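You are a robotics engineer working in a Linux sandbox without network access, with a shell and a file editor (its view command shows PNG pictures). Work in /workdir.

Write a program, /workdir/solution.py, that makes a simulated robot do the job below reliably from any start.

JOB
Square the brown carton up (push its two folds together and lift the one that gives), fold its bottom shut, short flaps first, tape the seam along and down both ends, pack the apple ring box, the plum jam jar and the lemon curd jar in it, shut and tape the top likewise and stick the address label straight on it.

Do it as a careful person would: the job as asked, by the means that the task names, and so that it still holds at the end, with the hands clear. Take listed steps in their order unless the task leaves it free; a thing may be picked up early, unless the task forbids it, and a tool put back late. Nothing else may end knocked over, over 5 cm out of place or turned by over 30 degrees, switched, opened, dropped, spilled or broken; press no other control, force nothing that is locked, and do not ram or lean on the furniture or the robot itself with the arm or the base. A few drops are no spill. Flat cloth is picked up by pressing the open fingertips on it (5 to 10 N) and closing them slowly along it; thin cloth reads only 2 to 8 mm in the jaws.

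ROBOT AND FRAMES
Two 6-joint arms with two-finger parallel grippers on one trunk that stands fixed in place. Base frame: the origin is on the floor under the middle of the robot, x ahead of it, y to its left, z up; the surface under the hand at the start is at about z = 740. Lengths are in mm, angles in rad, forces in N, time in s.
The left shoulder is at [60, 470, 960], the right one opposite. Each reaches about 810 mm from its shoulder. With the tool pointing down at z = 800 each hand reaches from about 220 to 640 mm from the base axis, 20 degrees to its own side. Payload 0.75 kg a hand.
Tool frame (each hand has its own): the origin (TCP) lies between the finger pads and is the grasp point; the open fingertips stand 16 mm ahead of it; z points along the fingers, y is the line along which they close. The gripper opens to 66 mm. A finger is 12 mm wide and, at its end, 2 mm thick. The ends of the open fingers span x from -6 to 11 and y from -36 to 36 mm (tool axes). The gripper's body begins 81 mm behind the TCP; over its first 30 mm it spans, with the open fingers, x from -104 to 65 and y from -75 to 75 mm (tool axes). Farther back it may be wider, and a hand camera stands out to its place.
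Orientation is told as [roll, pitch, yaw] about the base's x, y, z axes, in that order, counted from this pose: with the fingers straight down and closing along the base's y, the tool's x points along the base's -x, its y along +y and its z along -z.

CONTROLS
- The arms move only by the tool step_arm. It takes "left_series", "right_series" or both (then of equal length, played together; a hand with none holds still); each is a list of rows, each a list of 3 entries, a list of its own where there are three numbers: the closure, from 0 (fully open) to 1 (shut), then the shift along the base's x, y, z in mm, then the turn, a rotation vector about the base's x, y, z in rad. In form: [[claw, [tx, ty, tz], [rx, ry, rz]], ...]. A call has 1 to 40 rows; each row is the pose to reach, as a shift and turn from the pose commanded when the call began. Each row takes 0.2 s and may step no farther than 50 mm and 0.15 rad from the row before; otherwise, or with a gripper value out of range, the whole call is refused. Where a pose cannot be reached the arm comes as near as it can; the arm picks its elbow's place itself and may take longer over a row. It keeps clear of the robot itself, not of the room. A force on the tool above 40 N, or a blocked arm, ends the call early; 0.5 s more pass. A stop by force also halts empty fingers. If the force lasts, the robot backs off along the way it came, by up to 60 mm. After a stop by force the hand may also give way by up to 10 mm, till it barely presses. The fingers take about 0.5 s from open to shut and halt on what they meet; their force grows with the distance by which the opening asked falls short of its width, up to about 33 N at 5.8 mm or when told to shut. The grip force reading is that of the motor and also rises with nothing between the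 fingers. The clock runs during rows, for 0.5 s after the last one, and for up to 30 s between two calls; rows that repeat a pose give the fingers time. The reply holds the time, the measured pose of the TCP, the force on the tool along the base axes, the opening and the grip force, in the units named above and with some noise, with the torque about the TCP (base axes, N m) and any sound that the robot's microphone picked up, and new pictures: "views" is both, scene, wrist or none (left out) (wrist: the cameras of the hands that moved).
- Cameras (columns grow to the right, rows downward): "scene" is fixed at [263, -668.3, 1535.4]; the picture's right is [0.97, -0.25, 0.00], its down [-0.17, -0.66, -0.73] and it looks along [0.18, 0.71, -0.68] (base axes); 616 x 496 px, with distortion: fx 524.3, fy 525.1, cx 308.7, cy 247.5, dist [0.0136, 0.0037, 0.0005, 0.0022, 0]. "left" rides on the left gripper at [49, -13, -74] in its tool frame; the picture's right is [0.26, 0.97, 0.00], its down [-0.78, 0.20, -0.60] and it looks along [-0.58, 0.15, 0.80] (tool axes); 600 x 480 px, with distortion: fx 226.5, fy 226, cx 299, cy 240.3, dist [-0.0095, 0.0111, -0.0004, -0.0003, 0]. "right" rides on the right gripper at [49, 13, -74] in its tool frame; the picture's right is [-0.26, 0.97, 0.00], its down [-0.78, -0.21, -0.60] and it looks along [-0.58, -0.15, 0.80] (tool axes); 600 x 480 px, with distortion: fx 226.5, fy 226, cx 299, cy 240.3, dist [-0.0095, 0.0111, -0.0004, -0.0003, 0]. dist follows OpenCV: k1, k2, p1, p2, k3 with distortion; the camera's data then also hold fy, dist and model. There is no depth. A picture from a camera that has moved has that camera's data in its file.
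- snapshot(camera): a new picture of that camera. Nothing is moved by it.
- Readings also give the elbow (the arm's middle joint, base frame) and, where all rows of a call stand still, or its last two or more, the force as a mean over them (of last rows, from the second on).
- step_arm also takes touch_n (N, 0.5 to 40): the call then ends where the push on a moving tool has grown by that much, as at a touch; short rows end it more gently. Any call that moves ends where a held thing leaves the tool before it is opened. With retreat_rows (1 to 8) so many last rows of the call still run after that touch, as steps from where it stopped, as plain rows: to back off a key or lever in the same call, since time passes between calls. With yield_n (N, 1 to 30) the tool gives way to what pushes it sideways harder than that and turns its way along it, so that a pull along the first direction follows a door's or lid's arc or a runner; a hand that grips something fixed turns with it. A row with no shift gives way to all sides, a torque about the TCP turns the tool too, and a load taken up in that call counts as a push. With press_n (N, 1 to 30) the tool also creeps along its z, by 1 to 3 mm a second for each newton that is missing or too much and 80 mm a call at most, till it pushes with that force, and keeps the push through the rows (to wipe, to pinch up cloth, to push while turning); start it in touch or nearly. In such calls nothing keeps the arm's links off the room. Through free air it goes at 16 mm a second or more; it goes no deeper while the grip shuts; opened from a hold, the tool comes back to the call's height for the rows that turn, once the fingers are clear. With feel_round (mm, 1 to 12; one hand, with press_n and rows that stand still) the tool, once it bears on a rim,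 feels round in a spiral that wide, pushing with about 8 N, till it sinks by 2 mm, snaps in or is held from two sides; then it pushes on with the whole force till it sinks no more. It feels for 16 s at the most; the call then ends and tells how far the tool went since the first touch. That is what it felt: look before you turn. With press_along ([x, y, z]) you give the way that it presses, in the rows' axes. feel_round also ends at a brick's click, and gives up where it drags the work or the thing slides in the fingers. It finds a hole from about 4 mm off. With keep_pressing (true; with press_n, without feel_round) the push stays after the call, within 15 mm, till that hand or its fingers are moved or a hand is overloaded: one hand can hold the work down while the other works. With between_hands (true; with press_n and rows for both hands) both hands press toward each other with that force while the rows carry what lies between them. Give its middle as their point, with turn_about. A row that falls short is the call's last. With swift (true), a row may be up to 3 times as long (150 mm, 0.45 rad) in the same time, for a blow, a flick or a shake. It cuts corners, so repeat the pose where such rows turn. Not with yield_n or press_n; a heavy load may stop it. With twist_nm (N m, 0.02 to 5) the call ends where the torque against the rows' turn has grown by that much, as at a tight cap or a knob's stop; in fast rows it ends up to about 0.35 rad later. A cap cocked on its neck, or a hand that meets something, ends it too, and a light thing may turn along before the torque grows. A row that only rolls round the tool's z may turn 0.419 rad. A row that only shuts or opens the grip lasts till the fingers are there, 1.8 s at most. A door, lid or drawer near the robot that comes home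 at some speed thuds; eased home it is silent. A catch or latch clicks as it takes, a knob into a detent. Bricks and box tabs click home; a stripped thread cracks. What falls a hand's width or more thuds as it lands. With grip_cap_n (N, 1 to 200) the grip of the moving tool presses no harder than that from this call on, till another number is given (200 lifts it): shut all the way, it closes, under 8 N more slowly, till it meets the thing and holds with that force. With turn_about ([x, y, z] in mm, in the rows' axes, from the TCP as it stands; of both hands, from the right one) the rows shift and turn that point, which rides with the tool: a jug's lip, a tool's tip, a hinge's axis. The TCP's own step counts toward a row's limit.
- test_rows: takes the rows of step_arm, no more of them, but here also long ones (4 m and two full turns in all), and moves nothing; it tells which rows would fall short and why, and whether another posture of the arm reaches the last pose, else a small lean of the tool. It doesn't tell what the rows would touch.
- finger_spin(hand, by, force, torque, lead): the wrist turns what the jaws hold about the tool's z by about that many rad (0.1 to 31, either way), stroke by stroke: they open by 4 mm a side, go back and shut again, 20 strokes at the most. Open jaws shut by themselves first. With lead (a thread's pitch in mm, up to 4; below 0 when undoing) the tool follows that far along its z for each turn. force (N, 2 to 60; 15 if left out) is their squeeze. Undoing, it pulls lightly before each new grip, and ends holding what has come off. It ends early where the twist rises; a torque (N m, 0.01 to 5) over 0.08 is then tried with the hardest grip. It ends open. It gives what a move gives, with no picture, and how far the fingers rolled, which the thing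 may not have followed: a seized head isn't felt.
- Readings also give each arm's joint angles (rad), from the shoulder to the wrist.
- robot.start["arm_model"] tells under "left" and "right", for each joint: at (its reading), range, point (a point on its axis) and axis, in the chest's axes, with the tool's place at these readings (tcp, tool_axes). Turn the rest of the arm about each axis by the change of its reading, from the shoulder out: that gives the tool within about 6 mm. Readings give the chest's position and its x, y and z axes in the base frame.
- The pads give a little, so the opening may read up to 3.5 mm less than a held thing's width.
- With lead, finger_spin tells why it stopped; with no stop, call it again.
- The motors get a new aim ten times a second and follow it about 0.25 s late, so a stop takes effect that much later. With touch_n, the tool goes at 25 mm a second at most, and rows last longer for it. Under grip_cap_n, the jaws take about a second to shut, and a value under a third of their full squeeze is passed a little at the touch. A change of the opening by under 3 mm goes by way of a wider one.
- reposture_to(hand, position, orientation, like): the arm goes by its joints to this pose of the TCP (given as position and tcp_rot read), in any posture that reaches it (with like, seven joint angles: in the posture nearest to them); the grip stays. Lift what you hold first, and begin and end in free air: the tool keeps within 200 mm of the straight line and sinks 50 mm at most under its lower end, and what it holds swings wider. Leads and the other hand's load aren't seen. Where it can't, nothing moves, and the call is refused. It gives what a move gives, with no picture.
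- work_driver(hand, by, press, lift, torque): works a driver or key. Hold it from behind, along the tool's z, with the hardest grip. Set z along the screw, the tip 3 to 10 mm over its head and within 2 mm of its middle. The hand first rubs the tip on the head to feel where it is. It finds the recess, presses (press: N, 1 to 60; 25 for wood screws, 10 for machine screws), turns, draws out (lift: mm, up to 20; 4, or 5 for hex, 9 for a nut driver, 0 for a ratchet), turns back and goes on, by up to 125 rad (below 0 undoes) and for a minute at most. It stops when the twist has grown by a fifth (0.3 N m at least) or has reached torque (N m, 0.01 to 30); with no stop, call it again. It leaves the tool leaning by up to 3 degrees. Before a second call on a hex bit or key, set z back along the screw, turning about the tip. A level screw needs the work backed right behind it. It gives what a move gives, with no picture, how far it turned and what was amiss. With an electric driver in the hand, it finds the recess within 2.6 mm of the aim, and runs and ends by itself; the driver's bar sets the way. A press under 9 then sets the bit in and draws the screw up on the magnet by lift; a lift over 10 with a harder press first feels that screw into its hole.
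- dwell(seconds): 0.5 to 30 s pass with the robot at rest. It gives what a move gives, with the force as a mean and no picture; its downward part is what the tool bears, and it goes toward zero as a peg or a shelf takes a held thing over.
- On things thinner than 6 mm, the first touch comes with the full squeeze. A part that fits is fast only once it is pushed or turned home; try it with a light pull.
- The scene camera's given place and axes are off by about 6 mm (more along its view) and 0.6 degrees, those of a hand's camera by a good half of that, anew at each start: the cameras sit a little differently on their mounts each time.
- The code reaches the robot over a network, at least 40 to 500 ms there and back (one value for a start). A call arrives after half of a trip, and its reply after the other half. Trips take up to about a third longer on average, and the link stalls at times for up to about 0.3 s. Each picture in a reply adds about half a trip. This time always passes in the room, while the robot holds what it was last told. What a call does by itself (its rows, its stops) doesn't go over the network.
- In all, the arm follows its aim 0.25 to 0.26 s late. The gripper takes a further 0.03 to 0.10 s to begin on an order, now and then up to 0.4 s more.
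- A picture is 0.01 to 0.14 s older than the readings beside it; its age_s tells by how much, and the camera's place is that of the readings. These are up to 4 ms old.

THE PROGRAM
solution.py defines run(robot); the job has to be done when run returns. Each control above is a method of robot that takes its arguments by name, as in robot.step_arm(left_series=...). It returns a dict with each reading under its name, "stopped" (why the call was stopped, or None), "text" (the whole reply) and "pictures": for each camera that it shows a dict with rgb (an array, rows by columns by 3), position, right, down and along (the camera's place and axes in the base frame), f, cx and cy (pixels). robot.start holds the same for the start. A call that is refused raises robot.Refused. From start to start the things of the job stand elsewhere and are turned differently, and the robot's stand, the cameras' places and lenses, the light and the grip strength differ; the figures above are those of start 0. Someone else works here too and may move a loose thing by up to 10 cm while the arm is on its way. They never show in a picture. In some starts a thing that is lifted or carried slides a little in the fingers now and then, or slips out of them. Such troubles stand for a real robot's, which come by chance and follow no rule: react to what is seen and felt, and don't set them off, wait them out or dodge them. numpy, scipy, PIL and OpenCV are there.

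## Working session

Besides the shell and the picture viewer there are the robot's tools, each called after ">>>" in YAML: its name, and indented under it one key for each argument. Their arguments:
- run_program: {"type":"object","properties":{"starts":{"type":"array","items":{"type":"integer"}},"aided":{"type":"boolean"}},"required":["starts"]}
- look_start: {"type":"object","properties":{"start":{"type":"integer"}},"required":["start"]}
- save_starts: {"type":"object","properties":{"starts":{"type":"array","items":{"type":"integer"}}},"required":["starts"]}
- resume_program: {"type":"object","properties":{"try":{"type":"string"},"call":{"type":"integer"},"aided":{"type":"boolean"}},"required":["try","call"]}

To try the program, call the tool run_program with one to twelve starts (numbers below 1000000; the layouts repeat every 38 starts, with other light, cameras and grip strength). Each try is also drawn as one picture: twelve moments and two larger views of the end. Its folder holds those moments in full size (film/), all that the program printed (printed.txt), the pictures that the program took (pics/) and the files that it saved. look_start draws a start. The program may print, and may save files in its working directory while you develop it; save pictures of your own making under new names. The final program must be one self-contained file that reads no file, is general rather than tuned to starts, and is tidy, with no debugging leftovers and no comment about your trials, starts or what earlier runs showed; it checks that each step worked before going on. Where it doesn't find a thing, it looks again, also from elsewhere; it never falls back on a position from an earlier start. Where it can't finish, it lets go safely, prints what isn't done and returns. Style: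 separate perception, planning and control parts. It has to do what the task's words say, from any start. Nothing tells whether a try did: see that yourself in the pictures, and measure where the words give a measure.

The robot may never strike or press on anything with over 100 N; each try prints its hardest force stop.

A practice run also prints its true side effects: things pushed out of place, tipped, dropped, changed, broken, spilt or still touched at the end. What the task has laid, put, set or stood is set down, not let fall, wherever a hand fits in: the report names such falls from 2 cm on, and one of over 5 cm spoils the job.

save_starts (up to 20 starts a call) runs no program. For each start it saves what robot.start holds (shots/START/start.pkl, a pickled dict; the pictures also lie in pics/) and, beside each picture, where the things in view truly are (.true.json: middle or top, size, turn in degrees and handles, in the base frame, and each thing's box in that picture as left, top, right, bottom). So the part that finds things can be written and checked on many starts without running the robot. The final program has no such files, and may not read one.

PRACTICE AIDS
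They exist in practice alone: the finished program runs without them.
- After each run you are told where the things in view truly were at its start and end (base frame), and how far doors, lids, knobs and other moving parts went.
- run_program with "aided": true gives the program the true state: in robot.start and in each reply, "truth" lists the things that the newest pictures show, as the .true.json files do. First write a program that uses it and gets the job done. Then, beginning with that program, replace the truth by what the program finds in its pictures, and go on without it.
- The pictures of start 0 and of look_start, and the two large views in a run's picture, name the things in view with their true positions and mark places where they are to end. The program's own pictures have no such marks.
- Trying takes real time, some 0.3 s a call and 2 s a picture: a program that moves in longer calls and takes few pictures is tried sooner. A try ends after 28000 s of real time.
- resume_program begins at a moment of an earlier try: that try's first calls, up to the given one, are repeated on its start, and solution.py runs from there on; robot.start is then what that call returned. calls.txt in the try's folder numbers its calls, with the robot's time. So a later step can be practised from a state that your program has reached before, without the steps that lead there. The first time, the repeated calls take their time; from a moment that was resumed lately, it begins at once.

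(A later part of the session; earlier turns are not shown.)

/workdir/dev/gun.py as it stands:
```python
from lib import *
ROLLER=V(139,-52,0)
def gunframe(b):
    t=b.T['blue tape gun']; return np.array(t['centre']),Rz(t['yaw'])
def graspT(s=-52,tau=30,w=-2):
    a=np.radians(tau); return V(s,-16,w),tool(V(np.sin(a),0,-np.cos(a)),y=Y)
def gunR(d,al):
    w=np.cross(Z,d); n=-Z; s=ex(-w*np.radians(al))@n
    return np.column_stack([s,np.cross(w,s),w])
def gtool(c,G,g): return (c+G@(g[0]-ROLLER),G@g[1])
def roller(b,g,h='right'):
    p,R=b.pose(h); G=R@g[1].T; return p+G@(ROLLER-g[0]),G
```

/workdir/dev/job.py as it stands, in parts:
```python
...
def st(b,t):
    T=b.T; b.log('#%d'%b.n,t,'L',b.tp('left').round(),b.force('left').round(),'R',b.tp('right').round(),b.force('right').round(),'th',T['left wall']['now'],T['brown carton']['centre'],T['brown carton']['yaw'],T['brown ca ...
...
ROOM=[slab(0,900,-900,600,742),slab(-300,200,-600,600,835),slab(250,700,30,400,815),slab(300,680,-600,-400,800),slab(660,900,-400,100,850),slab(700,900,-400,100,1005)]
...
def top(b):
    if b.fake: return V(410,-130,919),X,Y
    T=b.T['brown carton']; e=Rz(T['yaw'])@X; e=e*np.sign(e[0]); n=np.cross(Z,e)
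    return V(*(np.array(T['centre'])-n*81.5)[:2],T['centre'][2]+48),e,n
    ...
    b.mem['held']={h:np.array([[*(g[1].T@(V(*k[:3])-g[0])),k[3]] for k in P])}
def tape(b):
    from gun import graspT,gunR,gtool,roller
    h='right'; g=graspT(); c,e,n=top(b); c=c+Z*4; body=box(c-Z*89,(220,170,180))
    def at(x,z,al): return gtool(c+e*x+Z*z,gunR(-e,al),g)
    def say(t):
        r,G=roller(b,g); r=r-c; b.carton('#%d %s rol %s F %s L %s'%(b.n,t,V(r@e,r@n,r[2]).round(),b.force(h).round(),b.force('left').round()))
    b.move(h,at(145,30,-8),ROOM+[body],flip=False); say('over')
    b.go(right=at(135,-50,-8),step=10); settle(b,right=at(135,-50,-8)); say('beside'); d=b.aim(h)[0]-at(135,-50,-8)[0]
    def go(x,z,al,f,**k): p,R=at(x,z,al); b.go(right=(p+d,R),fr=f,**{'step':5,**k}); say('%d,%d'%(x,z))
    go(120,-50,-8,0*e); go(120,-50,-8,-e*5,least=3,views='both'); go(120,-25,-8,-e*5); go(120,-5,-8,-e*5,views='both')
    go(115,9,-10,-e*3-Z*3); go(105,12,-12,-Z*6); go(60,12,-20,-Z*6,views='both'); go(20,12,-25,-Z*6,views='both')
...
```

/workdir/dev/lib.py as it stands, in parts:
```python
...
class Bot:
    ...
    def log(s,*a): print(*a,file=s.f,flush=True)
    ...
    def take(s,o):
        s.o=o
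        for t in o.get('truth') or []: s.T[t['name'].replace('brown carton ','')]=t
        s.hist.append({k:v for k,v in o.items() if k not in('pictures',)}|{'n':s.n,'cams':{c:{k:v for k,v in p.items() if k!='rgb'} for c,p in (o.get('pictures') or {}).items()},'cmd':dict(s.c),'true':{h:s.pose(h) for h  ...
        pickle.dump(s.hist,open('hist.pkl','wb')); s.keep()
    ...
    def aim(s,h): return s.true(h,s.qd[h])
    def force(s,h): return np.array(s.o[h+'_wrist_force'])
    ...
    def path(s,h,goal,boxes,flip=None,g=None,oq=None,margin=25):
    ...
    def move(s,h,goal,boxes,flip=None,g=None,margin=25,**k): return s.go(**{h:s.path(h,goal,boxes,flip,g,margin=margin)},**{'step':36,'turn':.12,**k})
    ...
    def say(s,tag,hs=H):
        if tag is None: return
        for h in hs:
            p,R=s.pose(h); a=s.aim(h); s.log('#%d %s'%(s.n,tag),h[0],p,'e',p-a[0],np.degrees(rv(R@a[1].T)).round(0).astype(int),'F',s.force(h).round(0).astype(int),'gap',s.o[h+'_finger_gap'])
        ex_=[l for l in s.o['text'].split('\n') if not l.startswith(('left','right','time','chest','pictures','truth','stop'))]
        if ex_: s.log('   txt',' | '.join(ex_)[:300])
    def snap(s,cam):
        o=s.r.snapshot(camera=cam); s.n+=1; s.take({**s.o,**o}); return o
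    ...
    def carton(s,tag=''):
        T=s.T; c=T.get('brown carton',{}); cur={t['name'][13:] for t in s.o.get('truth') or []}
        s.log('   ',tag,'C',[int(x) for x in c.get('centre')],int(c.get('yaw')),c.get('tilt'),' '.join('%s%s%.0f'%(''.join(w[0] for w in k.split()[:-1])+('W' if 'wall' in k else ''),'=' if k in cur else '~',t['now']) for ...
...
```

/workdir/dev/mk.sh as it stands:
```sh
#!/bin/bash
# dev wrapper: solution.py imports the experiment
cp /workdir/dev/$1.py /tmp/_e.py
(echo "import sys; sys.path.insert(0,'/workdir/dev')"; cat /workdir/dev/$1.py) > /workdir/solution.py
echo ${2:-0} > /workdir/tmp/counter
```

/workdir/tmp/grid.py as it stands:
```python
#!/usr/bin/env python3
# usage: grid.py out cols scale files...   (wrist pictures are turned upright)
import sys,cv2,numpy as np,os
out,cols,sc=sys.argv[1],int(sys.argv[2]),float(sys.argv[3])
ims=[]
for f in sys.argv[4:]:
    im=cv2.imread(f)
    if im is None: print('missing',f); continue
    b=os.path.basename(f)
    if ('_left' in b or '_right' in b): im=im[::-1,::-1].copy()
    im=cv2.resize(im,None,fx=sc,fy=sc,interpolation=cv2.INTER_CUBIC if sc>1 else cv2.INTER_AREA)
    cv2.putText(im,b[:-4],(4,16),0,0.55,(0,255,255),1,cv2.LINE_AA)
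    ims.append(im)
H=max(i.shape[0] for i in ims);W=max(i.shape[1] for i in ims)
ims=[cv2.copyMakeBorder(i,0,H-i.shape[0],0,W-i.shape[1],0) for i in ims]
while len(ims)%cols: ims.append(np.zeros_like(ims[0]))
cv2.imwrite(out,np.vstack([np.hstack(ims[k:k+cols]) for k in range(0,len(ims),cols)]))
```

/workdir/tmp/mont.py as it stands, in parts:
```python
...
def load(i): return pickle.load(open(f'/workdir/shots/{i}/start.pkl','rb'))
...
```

View /workdir/tmp/a.png

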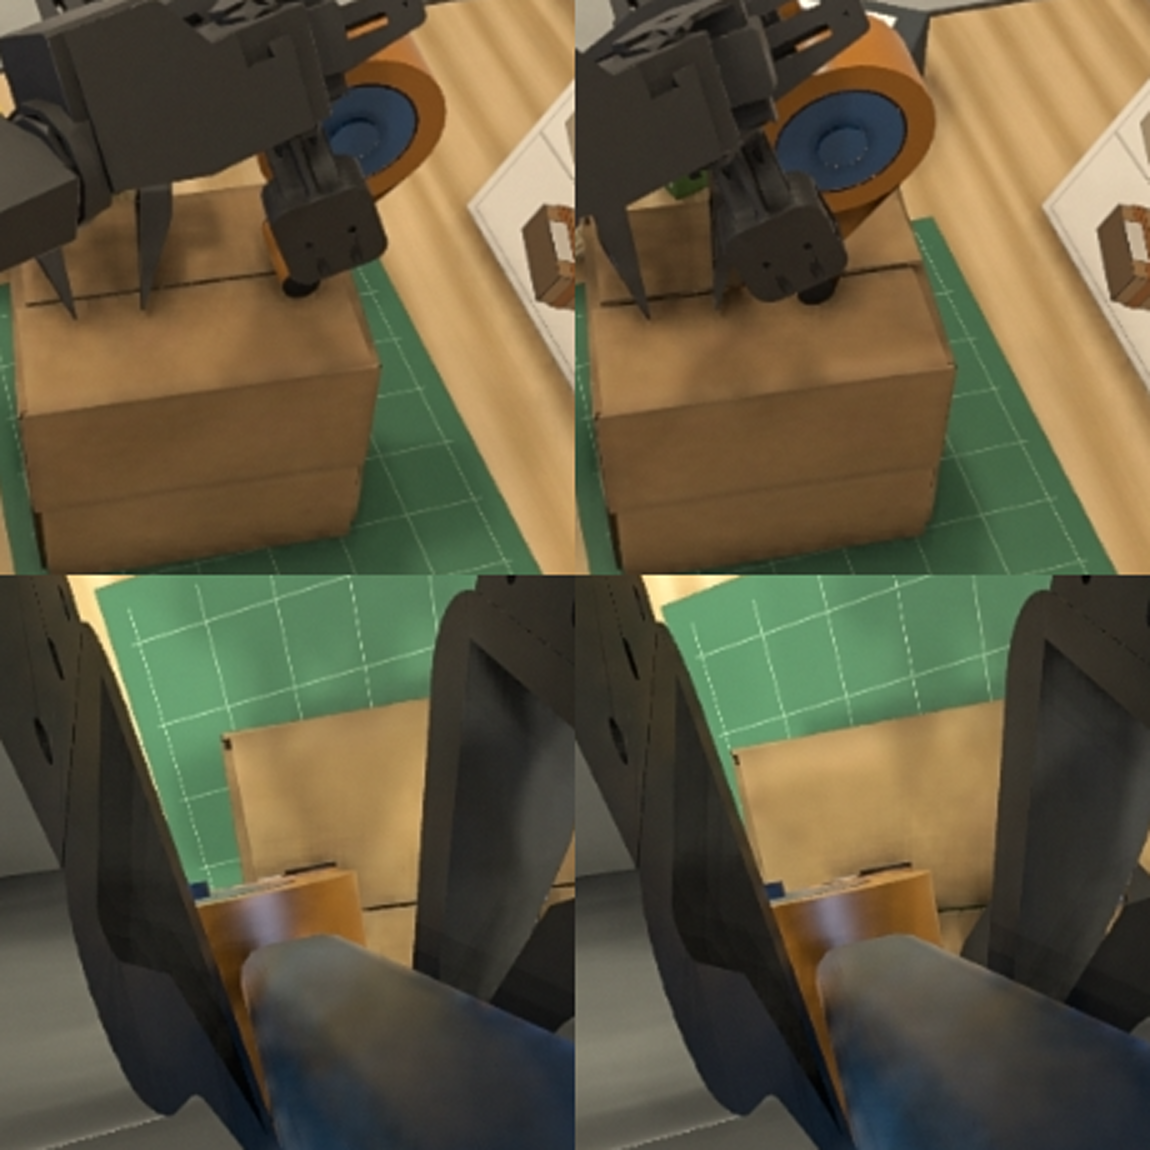

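```bash
cd /workdir; cat dev/e7.py | tail -25; python3 - <<'E'
s=open('dev/lib.py').read()
s=s.replace("        s.o=o\n        for t in o.get('truth')","        s.o=o\n        ex_=[l for l in o.get('text','').split('\\n') if l and not l.startswith(('left','right','time','chest','pictures','truth','stop'))]\n        if ex_: s.log('   txt #%d'%s.n,' | '.join(ex_)[:300])\n        for t in o.get('truth')")
i=s.index("        ex_=[l for l in s.o['text']"); j=s.index("    def snap(")
s=s[:i]+s[j:]
open('dev/lib.py','w').write(s)
E
cat > dev/e11.py <<'E'
from job import *
from gun import graspT,gunR,gtool,roller
def run(robot):
    b=Bot(robot); b.fake=False
    h='right'; g=graspT(); c,e,n=top(b); c=c+Z*4
    def at(x,z,al): return gtool(c+e*x+Z*z,gunR(-e,al),g)
    def say(t):
        r,G=roller(b,g); r=r-c; T=b.T['blue tape gun']; b.carton('#%d %s rol %s F %s L %s gun %s %s %s'%(b.n,t,V(r@e,r@n,r[2]).round(),b.force(h).round(),b.force('left').round(),T['centre'],T['handles'],T['tilt']))
    def go(x,z,al,f,**k): b.go(right=at(x,z,al),fr=f,**{'step':5,**k}); say('%d,%d,%d'%(x,z,al))
    def look(): b.snap('left'); b.snap('scene')
    look()
    go(20,12,-25,-Z*22,least=4,hold=5); go(0,12,-25,-Z*22); look()
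    go(50,12,-25,-Z*22); go(90,12,-25,-Z*22); look()
    go(90,12,-55,-Z*22,turn=.06); go(40,12,-55,-Z*22); look()
    go(90,40,0,0*Z); go(80,12,20,-Z*3,turn=.06); go(80,12,20,-Z*22,least=4); go(30,12,20,-Z*22); look()
    go(30,60,0,0*Z); look()
E
dev/mk.sh e11
```

```text
from gun import *
def run(robot):
    b=Bot(robot); h='right'; g=graspT()
    def st(t):
        r,G=roller(b,g); T=b.T.get('blue tape gun',{}); b.log('#%d'%b.n,t,'rol',r.round(),'F',b.force(h).round(),b.o['right_moment'],'gap',b.o['right_finger_gap'],b.T['brown carton']['centre'])
    d=Y
    for al,y0,f in ((-45,-250,14),(33,-170,12)):
        c0=V(465,y0,755+12); G=gunR(d,al)
        b.go(right=gtool(c0+Z*40,G,g),step=20,turn=.08); st('near')
        b.go(right=gtool(c0,G,g),step=6); st('at')
        b.go(right=gtool(c0-Z*3,G,g),fr=-Z*f,least=5,hold=8); st('press')
        b.go(right=gtool(c0-Z*3+d*70,G,g),step=4,views='scene'); st('drag')
        b.go(right=gtool(c0+Z*50+d*100,G,g),fr=0*Z,step=6,views='both'); st('raise')
    b.log([k for k in b.T])
```

>>> resume_program:
  try: "038_start0"
  call: 85
  aided: true

```text
start 0: the program crashed; ended at 247 s after 16 calls; force stops 0; side effects: pc carton back bottom is still touched; pc gun is still touched; picture: runs/039_start0/film.png
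truly, at the start (base frame, mm): brown carton middle [465.0, -14.0, 744.0], turned -89.0 degrees; apple ring box middle [408.0, 199.0, 771.0], turned 111.0 degrees; brown carton inside top [422.0, -15.0, 825.0], turned -89.0 degrees; plum jam jar middle [296.0, 109.0, 775.0], turned 28.0 degrees; lemon curd jar middle [309.0, 197.0, 775.0], turned 20.0 degrees; address label middle [569.0, 248.0, 815.0], turned -124.0 degrees; brown carton left bottom flap middle [379.0, 9.0, 750.0], turned to 0.0 degrees (shut 90.0, open 0.0); brown carton front bottom flap middle [376.0, -16.0, 744.0], turned to 0.0 degrees (shut 90.0, open 0.0); brown carton back bottom flap middle [379.0, -176.0, 753.0], turned to 0.0 degrees (shut 90.0, open 0.0); brown carton left wall middle [464.0, 11.0, 750.0], turned to 2.0 degrees (shut 90.0, open 0.0); brown carton right bottom flap middle [383.0, -201.0, 747.0], turned to -0.0 degrees (shut 90.0, open 0.0); brown carton back wall middle [467.0, -174.0, 753.0], turned to 178.0 degrees (shut 90.0, open 0.0); brown carton right wall middle [468.0, -199.0, 747.0], turned to 2.0 degrees (shut 90.0, open 0.0); brown carton left top flap middle [549.0, 13.0, 750.0], turned to 0.0 degrees (shut 90.0, open 0.0); brown carton front top flap middle [553.0, -12.0, 744.0], turned to 0.0 degrees (shut 90.0, open 0.0); brown carton back top flap middle [556.0, -172.0, 753.0], turned to 0.0 degrees (shut 90.0, open 0.0)
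truly, at the end (base frame, mm): apple ring box middle [408.0, 200.0, 771.0], turned 110.0 degrees; brown carton inside top [409.0, -137.0, 913.0], turned 176.0 degrees; plum jam jar middle [296.0, 109.0, 775.0], turned 28.0 degrees; lemon curd jar middle [309.0, 197.0, 775.0], turned 20.0 degrees; address label middle [569.0, 248.0, 815.0], turned -124.0 degrees; brown carton right bottom flap middle [339.0, -134.0, 915.0], turned to 90.0 degrees (shut 90.0, open 0.0); brown carton back bottom flap middle [400.0, -178.0, 919.0], turned to 90.3 degrees (shut 90.0, open 0.0); brown carton front bottom flap middle [411.0, -96.0, 919.0], turned to 90.1 degrees (shut 90.0, open 0.0); blue tape gun middle [554.0, -152.0, 1097.0], turned -51.0 degrees; brown carton right wall middle [299.0, -130.0, 871.0], turned to 87.7 degrees (shut 90.0, open 0.0); brown carton back wall middle [397.0, -218.0, 871.0], turned to 92.3 degrees (shut 90.0, open 0.0); brown carton left bottom flap middle [472.0, -140.0, 915.0], turned to 90.0 degrees (shut 90.0, open 0.0); brown carton right top flap middle [300.0, -130.0, 786.0], turned to 1.1 degrees (shut 90.0, open 0.0); brown carton left wall middle [512.0, -144.0, 871.0], turned to 87.7 degrees (shut 90.0, open 0.0); brown carton back top flap middle [397.0, -217.0, 782.0], turned to 1.3 degrees (shut 90.0, open 0.0); brown carton left top flap middle [512.0, -144.0, 786.0], turned to 0.0 degrees (shut 90.0, open 0.0)
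truly, parts that move: brown carton left bottom flap turns from 90 (shut) to 0 (open) degrees: 0 at the start, 0 to 99.3 on the way, 90 at the end; brown carton front bottom flap turns from 90 (shut) to 0 (open) degrees: 0 at the start, -1.9 to 90.3 on the way, 90.1 at the end; brown carton back bottom flap turns from 90 (shut) to 0 (open) degrees: 0 at the start, -5.1 to 90.3 on the way, 90.3 at the end; brown carton left wall turns from 90 (shut) to 0 (open) degrees: 2 at the start, 2 to 135 on the way, 87.7 at the end; brown carton right bottom flap turns from 90 (shut) to 0 (open) degrees: -0 at the start, -0 to 104.4 on the way, 90 at the end; brown carton back wall turns from 90 (shut) to 0 (open) degrees: 178 at the start, 45 to 178 on the way, 92.3 at the end; brown carton right wall turns from 90 (shut) to 0 (open) degrees: 2 at the start, 2 to 135 on the way, 87.7 at the end; brown carton left top flap turns from 90 (shut) to 0 (open) degrees: 0 at the start, 0 to 0 on the way, 0 at the end
Traceback (most recent call last):
  File "solution.py", line 16, in run
    go(90,40,0,0*Z); go(80,12,20,-Z*3,turn=.06); go(80,12,20,-Z*22,least=4); go(30,12,20,-Z*22); look()
                     ~~^^^^^^^^^^^^^^^^^^^^^^^^
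  File "solution.py", line 10, in go
    def go(x,z,al,f,**k): b.go(right=at(x,z,al),fr=f,**{'step':5,**k}); say('%d,%d,%d'%(x,z,al))
                          ~~~~^^^^^^^^^^^^^^^^^^^^^^^^^^^^^^^^^^^^^^^^
  File "/workdir/dev/lib.py", line 76, in go
    Rw={h:s.rows(h,w,step,turn) for h,w in W.items()}
          ~~~~~~^^^^^^^^^^^^^^^
  File "/workdir/dev/lib.py", line 66, in rows
    if not ok(q1): raise RuntimeError('unreach %s %s %s'%(h,p+d*(i+1)/n,q1))
                   ^^^^^^^^^^^^^^^^^^^^^^^^^^^^^^^^^^^^^^^^^^^^^^^^^^^^^^^^^
RuntimeError: unreach right [ 575.  -144.8 1116. ] None
```

```bash
cd /workdir; R=$(tmp/L); cat $R/log.txt | cut -c1-200; python3 tmp/grid.py tmp/a.png 4 0.7 $(ls $R/pics/*.png | tail -12)
```

```text
state from 038_start0/state.pkl 85 1.3
   txt #86 taken
   txt #87 taken
   txt #88 heard: rip
    #88 20,12,-25 rol [26.  1.  9.] F [-0.  0. 16.] L [-1. -0. 16.] gun [422.0, -137.0, 1081.0] [[362.0, -139.0, 1155.0]] 91 C [416, -55, 871] 176 90 bb=90 fb=90 ft~3 lb=90 lW=88 rb=90 rW=88
    #89 0,12,-25 rol [ 18. -11.   8.] F [ 8.  2. 10.] L [-3. -1. 16.] gun [411.0, -144.0, 1080.0] [[349.0, -145.0, 1153.0]] 91 C [415, -59, 871] 176 90 bb=90 bt=3 fb=90 ft~3 lb=90 lW=88 rb=90 rW=88
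   txt #90 taken
   txt #91 taken
   txt #92 heard: rip
    #92 50,12,-25 rol [54.  2.  7.] F [-4. -1. 12.] L [-2. -0. 16.] gun [450.0, -138.0, 1080.0] [[389.0, -138.0, 1154.0]] 89 C [415, -59, 871] 176 90 bb=90 fb=90 ft~3 lb=90 lW=88 rb=90 rW=88
   txt #93 heard: rip
    #93 90,12,-25 rol [103. -18. -15.] F [ 3.  1. -3.] L [ 0.  0. 17.] gun [503.0, -154.0, 1058.0] [[442.0, -152.0, 1132.0]] 89 C [415, -59, 871] 176 90 bb=90 fb=90 ft~3 lb=90 lW=88 rb=90 rW=88
   txt #94 taken
   txt #95 taken
   txt #96 heard: rip
    #96 90,12,-55 rol [105. -26. -13.] F [ 8.  3. -3.] L [-1.  1. 17.] gun [430.0, -152.0, 1034.0] [[341.0, -149.0, 1067.0]] 88 C [415, -59, 871] 176 90 bb=90 fb=90 ft~3 lb=90 lW=88 rb=90 rW=88
    #97 40,12,-55 rol [ 63. -30.  -3.] F [10. -0.  1.] L [-5.  2. 16.] gun [386.0, -155.0, 1044.0] [[295.0, -147.0, 1073.0]] 86 C [415, -59, 871] 176 90 bb=90 fb=90 ft~3 lb=90 lW=88 rb=90 rW=88
   txt #98 taken
   txt #99 taken
    #101 90,40,0 rol [87.  1. 35.] F [-9. -2. -7.] L [ 1.  0. 16.] gun [554.0, -152.0, 1097.0] [[535.0, -149.0, 1190.0]] 89 C [415, -59, 871] 176 90 bb=90 fb=90 ft~3 lb=90 lW=88 rb=90 rW=88
```

View /workdir/tmp/a.png

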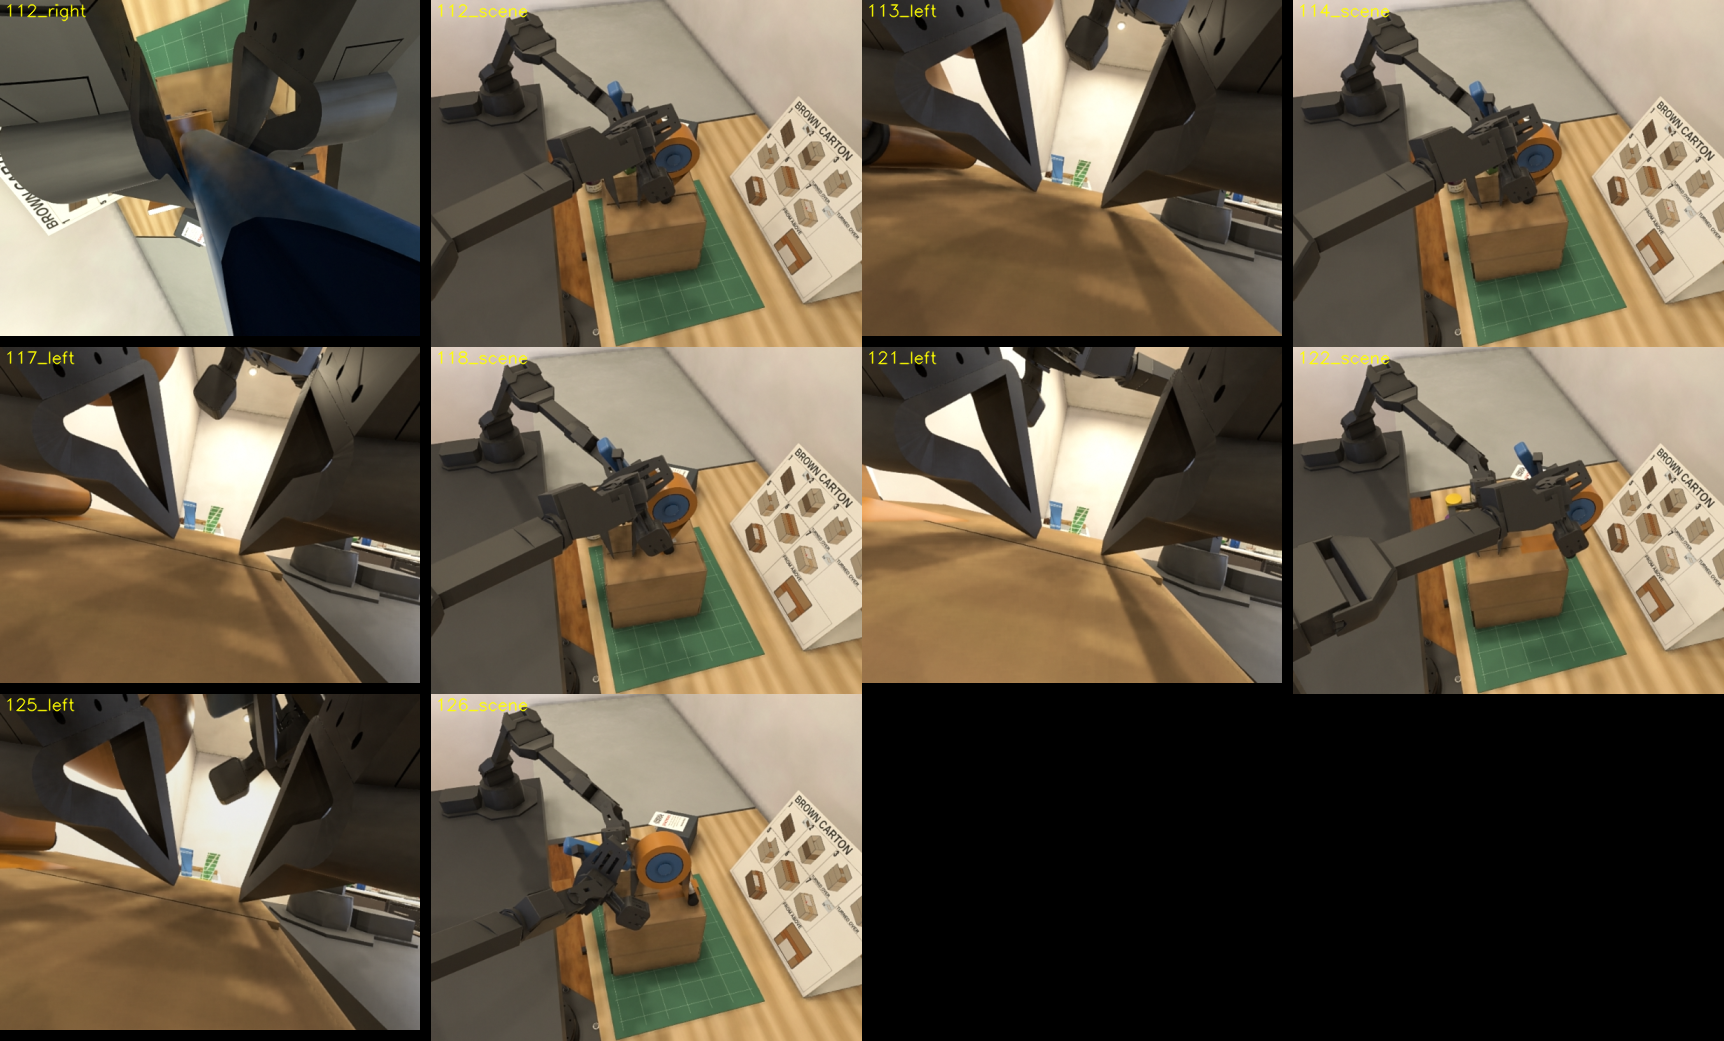

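```bash
cd /workdir; R=$(tmp/L); python3 - <<E
import cv2,numpy as np
I=[cv2.imread(f)[170:400,220:450] for f in ('$R/pics/118_scene.png','$R/pics/122_scene.png','$R/pics/126_scene.png')]
import glob
f=sorted(glob.glob('$R/film/*'))
print(f)
cv2.imwrite('tmp/a.png',cv2.resize(np.hstack(I),None,fx=2.5,fy=2.5,interpolation=cv2.INTER_CUBIC))
E
python3 -c "
import pickle
for r in ('024','025','038'):
  h=pickle.load(open('runs/%s_start0/hist.pkl'%r,'rb'))
  print(r,[(x['n'],l) for x in h for l in x.get('text','').split('\n') if 'heard' in l])
print(h[-1].keys())"
```

```text
['/workdir/runs/039_start0/film/00_0s.png', '/workdir/runs/039_start0/film/01_18s.png', '/workdir/runs/039_start0/film/02_37s.png', '/workdir/runs/039_start0/film/03_60s.png', '/workdir/runs/039_start0/film/04_80s.png', '/workdir/runs/039_start0/film/05_102s.png', '/workdir/runs/039_start0/film/06_114s.png', '/workdir/runs/039_start0/film/07_142s.png', '/workdir/runs/039_start0/film/08_170s.png', '/workdir/runs/039_start0/film/09_202s.png', '/workdir/runs/039_start0/film/10_219s.png', '/workdir/runs/039_start0/film/11_247s.png']
024 []
025 []
038 []
dict_keys(['stopped', 'text', 'time', 'left_position', 'left_tcp_rot', 'left_wrist_force', 'left_moment', 'left_finger_gap', 'left_grasp_force', 'left_joint angles', 'left_elbow', 'right_position', 'right_tcp_rot', 'right_wrist_force', 'right_moment', 'right_finger_gap', 'right_grasp_force', 'right_joint angles', 'right_elbow', "right joints allow a turn about the tool's z of", 'chest position', 'chest axes', 'truth', 'n', 'cams', 'cmd', 'true'])
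```

View /workdir/tmp/a.png

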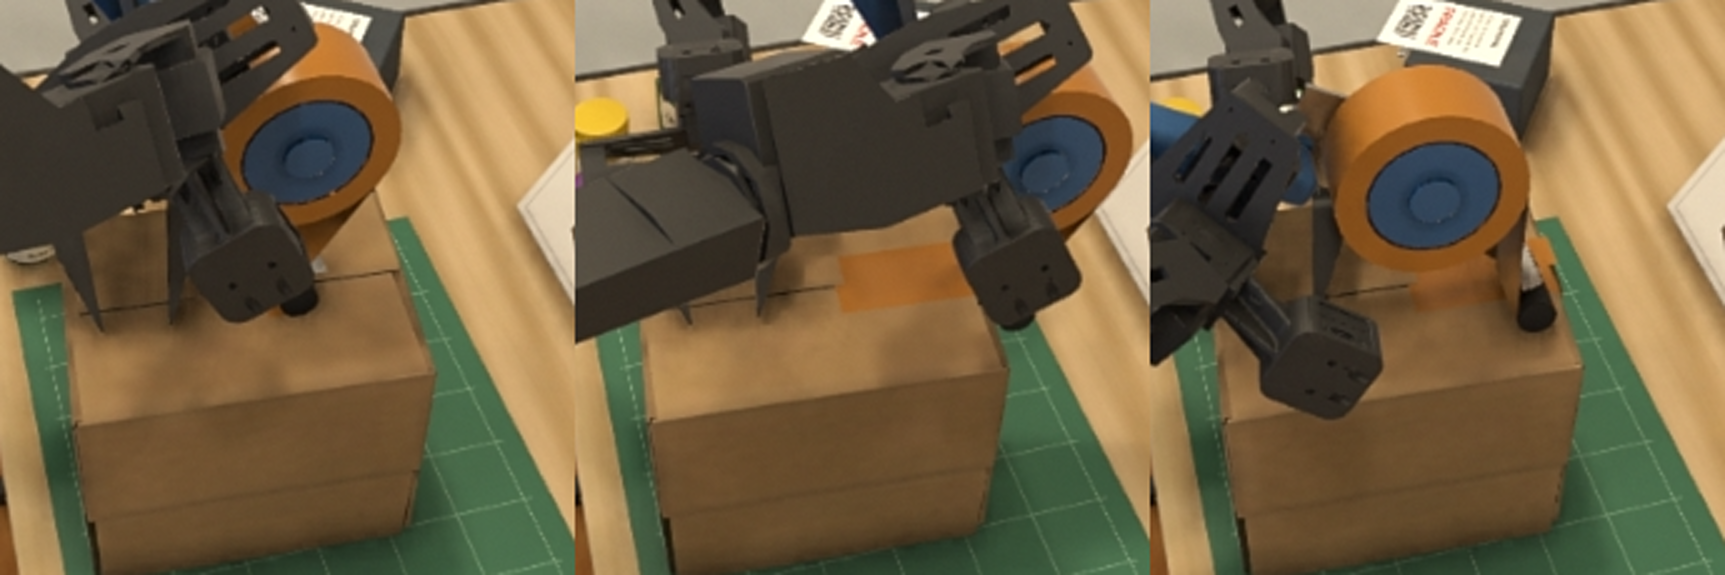

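View /workdir/runs/039_start0/film.png

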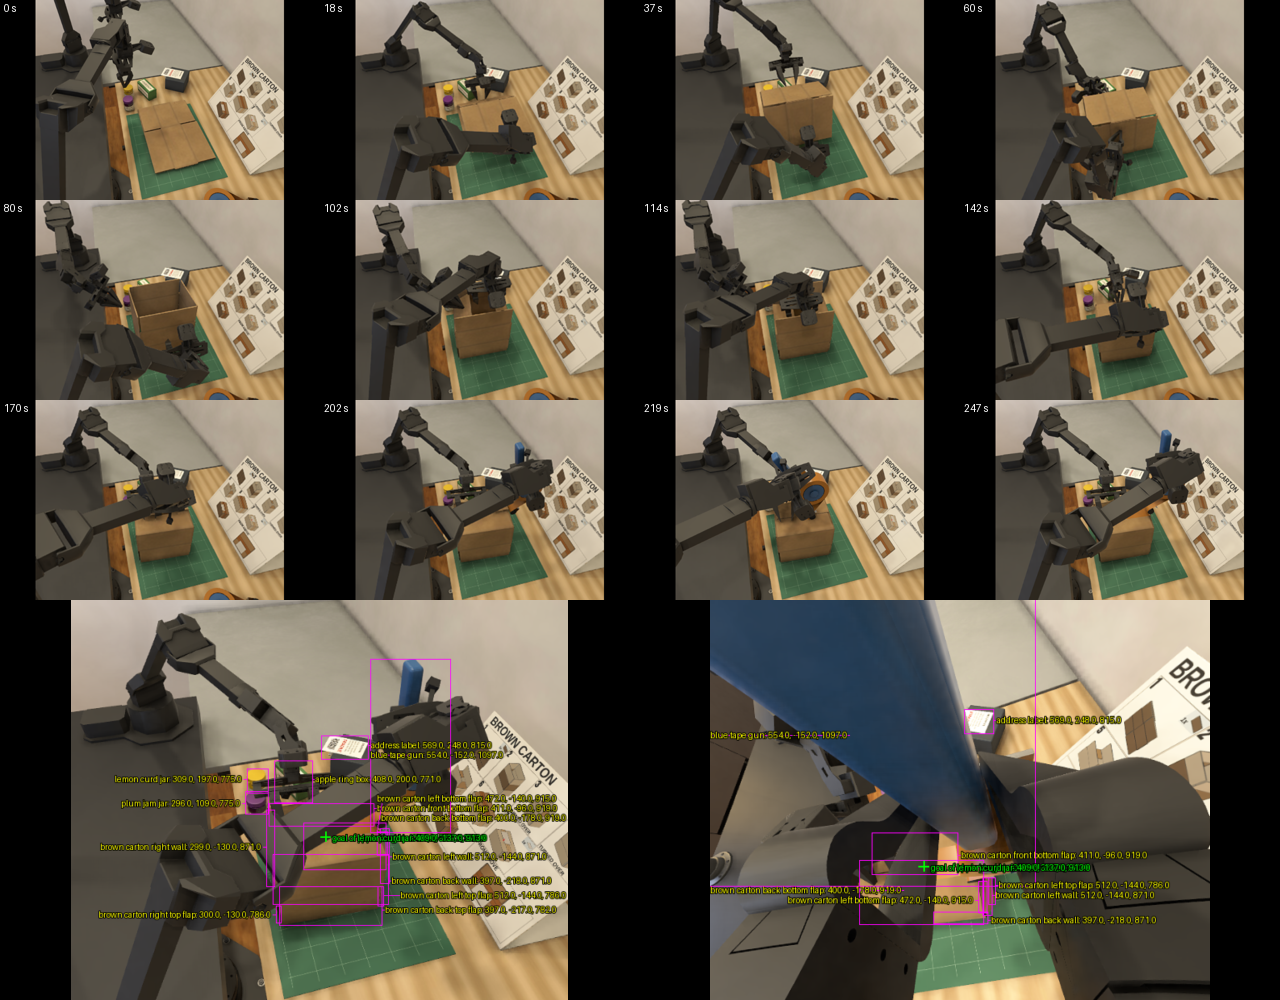

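```bash
cd /workdir; sed -i "s/'truth','stop'))\]/'truth','stop','taken'))]/" dev/lib.py; cat > dev/e11.py <<'E'
from job import *
from gun import graspT,gunR,gtool,roller
def run(robot):
    b=Bot(robot); b.fake=False
    h='right'; g=graspT(); c,e,n=top(b); c=c+Z*4
    def at(x,z,al): return gtool(c+e*x+Z*z,gunR(-e,al),g)
    def say(t):
        r,G=roller(b,g); r=r-c; T=b.T['blue tape gun']; b.log('#%d %s rol %s F %s L %s'%(b.n,t,V(r@e,r@n,r[2]).round(),b.force(h).round(),b.force('left').round()),b.T['brown carton']['centre'])
    def go(x,z,al,f,**k): b.go(right=at(x,z,al),fr=f,**{'step':5,**k}); say('%d,%d,%d'%(x,z,al))
    def look(): b.snap('scene')
    go(135,30,-8,0*Z); go(90,30,-25,0*Z); go(90,12,-25,0*Z)
    for x,f in((80,8),(70,12),(60,16),(50,20),(40,24),(25,24),(10,24)): go(x+10,12,-25,-Z*f,least=2); go(x,12,-25,-Z*f,step=3)
    look(); go(10,50,-25,0*Z); look()
    go(40,12,-25,0*Z)
    for x,f in((50,4),(60,8),(70,12),(80,16)): go(x-10,12,-25,-Z*f,least=2); go(x,12,-25,-Z*f,step=3)
    go(80,60,-25,0*Z); look()
E
dev/mk.sh e11
```

```text
(no output)
```

>>> resume_program:
  try: "038_start0"
  call: 75
  aided: true

```text
start 0: the program ran to its end; ended at 244 s after 31 calls; force stops 0; side effects: pc carton back bottom is still touched; pc gun is still touched; picture: runs/040_start0/film.png
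truly, at the start (base frame, mm): brown carton middle [465.0, -14.0, 744.0], turned -89.0 degrees; apple ring box middle [408.0, 199.0, 771.0], turned 111.0 degrees; brown carton inside top [422.0, -15.0, 825.0], turned -89.0 degrees; plum jam jar middle [296.0, 109.0, 775.0], turned 28.0 degrees; lemon curd jar middle [309.0, 197.0, 775.0], turned 20.0 degrees; address label middle [569.0, 248.0, 815.0], turned -124.0 degrees; brown carton left bottom flap middle [379.0, 9.0, 750.0], turned to 0.0 degrees (shut 90.0, open 0.0); brown carton front bottom flap middle [376.0, -16.0, 744.0], turned to 0.0 degrees (shut 90.0, open 0.0); brown carton back bottom flap middle [379.0, -176.0, 753.0], turned to 0.0 degrees (shut 90.0, open 0.0); brown carton left wall middle [464.0, 11.0, 750.0], turned to 2.0 degrees (shut 90.0, open 0.0); brown carton right bottom flap middle [383.0, -201.0, 747.0], turned to -0.0 degrees (shut 90.0, open 0.0); brown carton back wall middle [467.0, -174.0, 753.0], turned to 178.0 degrees (shut 90.0, open 0.0); brown carton right wall middle [468.0, -199.0, 747.0], turned to 2.0 degrees (shut 90.0, open 0.0); brown carton left top flap middle [549.0, 13.0, 750.0], turned to 0.0 degrees (shut 90.0, open 0.0); brown carton front top flap middle [553.0, -12.0, 744.0], turned to 0.0 degrees (shut 90.0, open 0.0); brown carton back top flap middle [556.0, -172.0, 753.0], turned to 0.0 degrees (shut 90.0, open 0.0)
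truly, at the end (base frame, mm): brown carton middle [416.0, -57.0, 871.0], turned 176.0 degrees; apple ring box middle [408.0, 200.0, 771.0], turned 110.0 degrees; brown carton inside top [410.0, -138.0, 913.0], turned 176.0 degrees; plum jam jar middle [296.0, 109.0, 775.0], turned 28.0 degrees; lemon curd jar middle [309.0, 197.0, 775.0], turned 20.0 degrees; address label middle [569.0, 248.0, 815.0], turned -124.0 degrees; brown carton right bottom flap middle [340.0, -135.0, 915.0], turned to 90.0 degrees (shut 90.0, open 0.0); brown carton back bottom flap middle [400.0, -179.0, 919.0], turned to 90.3 degrees (shut 90.0, open 0.0); brown carton front bottom flap middle [413.0, -97.0, 919.0], turned to 90.2 degrees (shut 90.0, open 0.0); blue tape gun middle [481.0, -143.0, 1122.0], turned 2.0 degrees; brown carton right wall middle [300.0, -130.0, 871.0], turned to 87.6 degrees (shut 90.0, open 0.0); brown carton back wall middle [397.0, -219.0, 871.0], turned to 92.4 degrees (shut 90.0, open 0.0); brown carton left bottom flap middle [473.0, -141.0, 915.0], turned to 90.0 degrees (shut 90.0, open 0.0); brown carton right top flap middle [301.0, -130.0, 786.0], turned to 1.1 degrees (shut 90.0, open 0.0); brown carton left wall middle [513.0, -146.0, 871.0], turned to 87.6 degrees (shut 90.0, open 0.0); brown carton back top flap middle [398.0, -218.0, 782.0], turned to 1.4 degrees (shut 90.0, open 0.0)
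truly, parts that move: brown carton left bottom flap turns from 90 (shut) to 0 (open) degrees: 0 at the start, 0 to 99.3 on the way, 90 at the end; brown carton front bottom flap turns from 90 (shut) to 0 (open) degrees: 0 at the start, -1.9 to 90.3 on the way, 90.2 at the end; brown carton back bottom flap turns from 90 (shut) to 0 (open) degrees: 0 at the start, -5.1 to 90.3 on the way, 90.3 at the end; brown carton left wall turns from 90 (shut) to 0 (open) degrees: 2 at the start, 2 to 135 on the way, 87.6 at the end; brown carton right bottom flap turns from 90 (shut) to 0 (open) degrees: -0 at the start, -0 to 104.4 on the way, 90 at the end; brown carton back wall turns from 90 (shut) to 0 (open) degrees: 178 at the start, 45 to 178 on the way, 92.4 at the end; brown carton right wall turns from 90 (shut) to 0 (open) degrees: 2 at the start, 2 to 135 on the way, 87.6 at the end; brown carton left top flap turns from 90 (shut) to 0 (open) degrees: 0 at the start, 0 to 0 on the way, 0 at the end
```

```bash
cd /workdir; R=$(tmp/L); cat $R/log.txt | cut -c1-200; cat > tmp/crop.py <<'E'
#!/usr/bin/env python3
# crop.py out cols scale x0 y0 x1 y1 files
import sys,cv2,numpy as np,os
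out,cols,sc=sys.argv[1],int(sys.argv[2]),float(sys.argv[3]); x0,y0,x1,y1=map(int,sys.argv[4:8]); I=[]
for f in sys.argv[8:]:
    im=cv2.resize(cv2.imread(f)[y0:y1,x0:x1],None,fx=sc,fy=sc,interpolation=cv2.INTER_CUBIC); cv2.putText(im,os.path.basename(f)[:-4],(4,16),0,.55,(0,255,255),1,cv2.LINE_AA); I.append(im)
while len(I)%cols: I.append(I[0]*0)
cv2.imwrite(out,np.vstack([np.hstack(I[k:k+cols]) for k in range(0,len(I),cols)]))
E
python3 tmp/crop.py tmp/a.png 3 2 220 170 450 400 $(ls $R/pics/*scene.png | tail -3)
```

```text
state from 038_start0/state.pkl 75 1.4
#76 135,30,-8 rol [132.   0.  19.] F [11.  4. -1.] L [ 0. -0. 16.] [416.0, -53.0, 871.0]
#77 90,30,-25 rol [87. -1. 20.] F [ 7.  3. -2.] L [ 1.  1. 16.] [416.0, -53.0, 871.0]
#78 90,12,-25 rol [91.  1. 11.] F [-0.  0.  2.] L [-0.  0. 16.] [416.0, -53.0, 871.0]
#79 90,12,-25 rol [93.  2. 11.] F [-1.  0.  8.] L [-1. -1. 16.] [416.0, -53.0, 871.0]
   txt #80 heard: rip
#80 80,12,-25 rol [89. -2. 11.] F [5. 2. 3.] L [ 0. -0. 16.] [416.0, -54.0, 871.0]
#81 80,12,-25 rol [87. -2. 11.] F [2. 1. 5.] L [ 0. -0. 16.] [416.0, -54.0, 871.0]
   txt #82 heard: rip
#82 70,12,-25 rol [80. -4. 10.] F [4. 1. 5.] L [ 0. -1. 17.] [416.0, -54.0, 871.0]
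#83 70,12,-25 rol [79. -4.  9.] F [0. 1. 5.] L [ 1. -0. 16.] [416.0, -54.0, 871.0]
#84 60,12,-25 rol [72. -5.  9.] F [5. 2. 6.] L [-0.  0. 16.] [416.0, -54.0, 871.0]
#85 60,12,-25 rol [72. -5.  9.] F [4. 2. 9.] L [ 0. -0. 16.] [416.0, -54.0, 871.0]
#86 50,12,-25 rol [64. -7.  8.] F [4. 2. 9.] L [-0.  0. 16.] [416.0, -54.0, 871.0]
#87 50,12,-25 rol [63. -6.  7.] F [ 3.  1. 11.] L [ 1.  1. 16.] [416.0, -54.0, 871.0]
#88 40,12,-25 rol [54. -7.  5.] F [4. 3. 9.] L [ 0.  0. 16.] [416.0, -55.0, 871.0]
   txt #89 heard: rip
#89 35,12,-25 rol [50. -8.  4.] F [4. 1. 8.] L [ 0. -0. 16.] [416.0, -55.0, 871.0]
#90 25,12,-25 rol [41. -9.  3.] F [4. 1. 8.] L [-0.  1. 16.] [416.0, -55.0, 871.0]
#91 20,12,-25 rol [ 36. -10.   3.] F [2. 2. 6.] L [ 0. -0. 16.] [416.0, -55.0, 871.0]
   txt #92 heard: rip
#92 10,12,-25 rol [ 30. -13.   3.] F [6. 1. 7.] L [-2.  1. 16.] [416.0, -56.0, 871.0]
#94 10,50,-25 rol [ 6. -0. 40.] F [-1.  1. -7.] L [-1. -1. 17.] [416.0, -57.0, 871.0]
#96 40,12,-25 rol [39.  2. 10.] F [-3.  0.  2.] L [ 0. -1. 15.] [416.0, -57.0, 871.0]
#97 40,12,-25 rol [40.  3. 10.] F [-2. -0.  3.] L [-0.  0. 16.] [416.0, -57.0, 871.0]
   txt #98 heard: rip
#98 50,12,-25 rol [48.  4. 10.] F [-4. -1.  2.] L [-0. -0. 16.] [416.0, -57.0, 871.0]
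#99 50,12,-25 rol [50.  4. 10.] F [-3. -1.  3.] L [ 0.  0. 16.] [416.0, -57.0, 871.0]
#100 60,12,-25 rol [58.  4. 10.] F [-4. -1.  4.] L [ 0.  1. 16.] [416.0, -57.0, 871.0]
#101 60,12,-25 rol [60.  5.  9.] F [-3.  0.  6.] L [ 0.  1. 16.] [416.0, -57.0, 871.0]
   txt #102 heard: rip
#102 70,12,-25 rol [70.  5.  9.] F [-4. -0.  6.] L [-1. -0. 16.] [416.0, -57.0, 871.0]
#103 70,12,-25 rol [72.  5.  9.] F [-2.  0.  9.] L [-1.  0. 17.] [416.0, -57.0, 871.0]
   txt #104 heard: rip
#104 80,12,-25 rol [82.  6.  9.] F [-4. -0. 11.] L [-0. -0. 17.] [416.0, -57.0, 871.0]
#105 80,60,-25 rol [76. -0. 49.] F [ 2.  0. -7.] L [-0.  0. 16.] [416.0, -57.0, 871.0]
```

View /workdir/tmp/a.png

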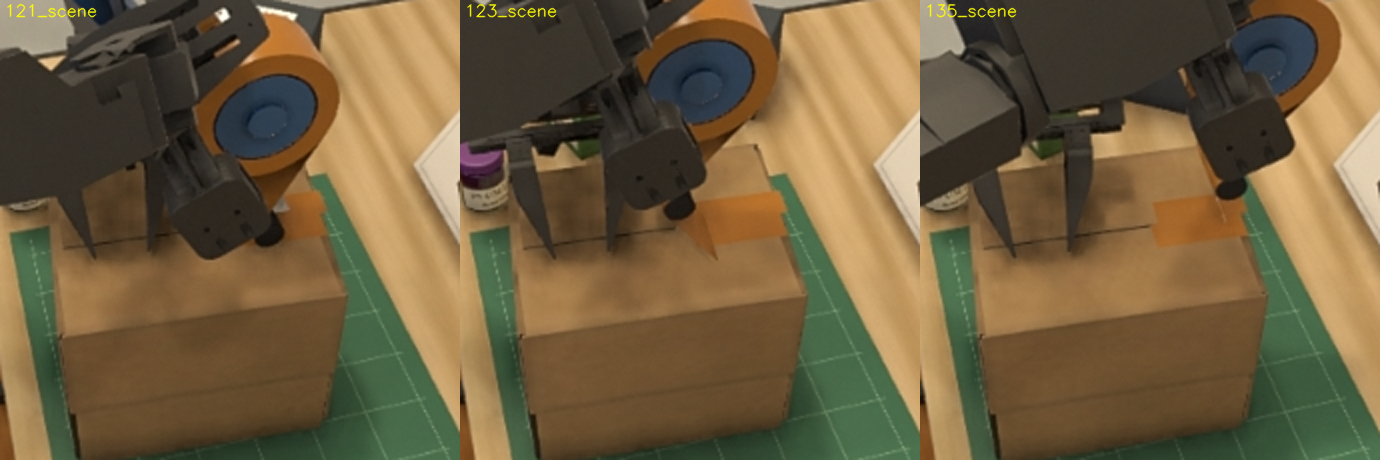

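```bash
cd /workdir
python3 - <<'E'
s=open('dev/job.py').read()
i=s.index("def tape(b)"); j=s.index("def run(robot)")
new='''def tape(b,F=10):
    from gun import graspT,gunR,gtool,roller
    h='right'; g=graspT(); c,e,n=top(b); c=c+Z*4; body=box(c-Z*89,(220,170,180)); t=np.zeros(3)
    def at(x,z,al): return gtool(c+e*x+Z*z+t,gunR(-e,al),g)
    def go(x,z,al,nrm=None,f=F,drag=0,**k):
        N=0*Z if nrm is None else e*np.sin(np.radians(nrm))+Z*np.cos(np.radians(nrm)); D=np.cross(N,n)
        b.go(right=at(x,z,al),fr=-N*f+D*drag,**{'step':5,'turn':.06,**k})
        r,G=roller(b,g); E=c+e*x+Z*z-r; t[:]+=.7*(E-N*(N@E)); r=r-c
        b.carton('#%d %d,%d rol %s t %s F %s L %s'%(b.n,x,z,V(r@e,r@n,r[2]).round(),t.round(),b.force(h).round(),b.force('left').round()))
    if np.linalg.norm(roller(b,g)[0]-c-e*145)>60: b.move(h,at(145,30,-8),ROOM+[body],flip=False)
    go(135,-42,-8,step=10); go(128,-42,-8); go(120,-42,-8,90,least=4,hold=3)
    go(120,-22,-8,90,drag=2); go(120,-2,-8,90,drag=2,views='scene')
    go(116.5,8.5,-9,45,drag=2,least=2); go(108,12,-10,0,drag=2,least=2); go(70,12,-18,0,drag=2); go(20,12,-28,0,drag=2,views='scene')
    p,R=b.aim('left')
    b.go(left=(p+Z*12+n*5,R),fl=0*Z,least=2); b.go(left=(p+Z*12+n*60+e*40,R),step=12); b.go(left=(p+n*60+e*40,R),fl=-Z*18,least=3); st(b,'moved')
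    go(-25,12,-38,0,drag=2); go(-70,12,-46,0,drag=2); go(-106,12,-52,0,drag=2,views='scene')
    go(-116.5,8.5,-53,-45,drag=2,least=2); go(-120,-2,-54,-90,drag=2,least=2); go(-120,-22,-54,-90,drag=2); go(-120,-45,-54,-90,drag=2,views='scene')
    for al in(-46,-38,-30,-22): go(-120-max(0,al+41)*.45,-45,al,-90,f=8)
    b.snap('scene'); go(-165,-45,-22); go(-165,40,-22,step=10,views='scene')
'''
open('dev/job.py','w').write(s[:i]+new+s[j:])
E
python3 dev/job.py 2>&1 | tail -8; dev/mk.sh job
```

```text
   route right 3 [ 33.  45.  22.   9. 107. 126.] clr [31.]
   route left 3 [41. 24. 82. 48. 49. 16.] clr [31.]
   route right 3 [ 12.   3. 105.  37.  69. -91.] clr [55.]
   route right 1 [-14.   9. 131.  48.  21. -75.] clr [30.]
   route right 3 [ 19.  39.  34.  54.  79. 108.] clr [15.]
    #102 -165,-45 rol [-152.   11.  -44.] t [ 1. -3.  2.] F [-0. -0.  0.] L [-0. -0.  0.] C [465, -14, 744] -89 0 lW=2 rW=2
    #103 -165,40 rol [-161.    5.   47.] t [-1. -7. -3.] F [-0. -0.  0.] L [-0. -0.  0.] C [465, -14, 744] -89 0 lW=2 rW=2
```

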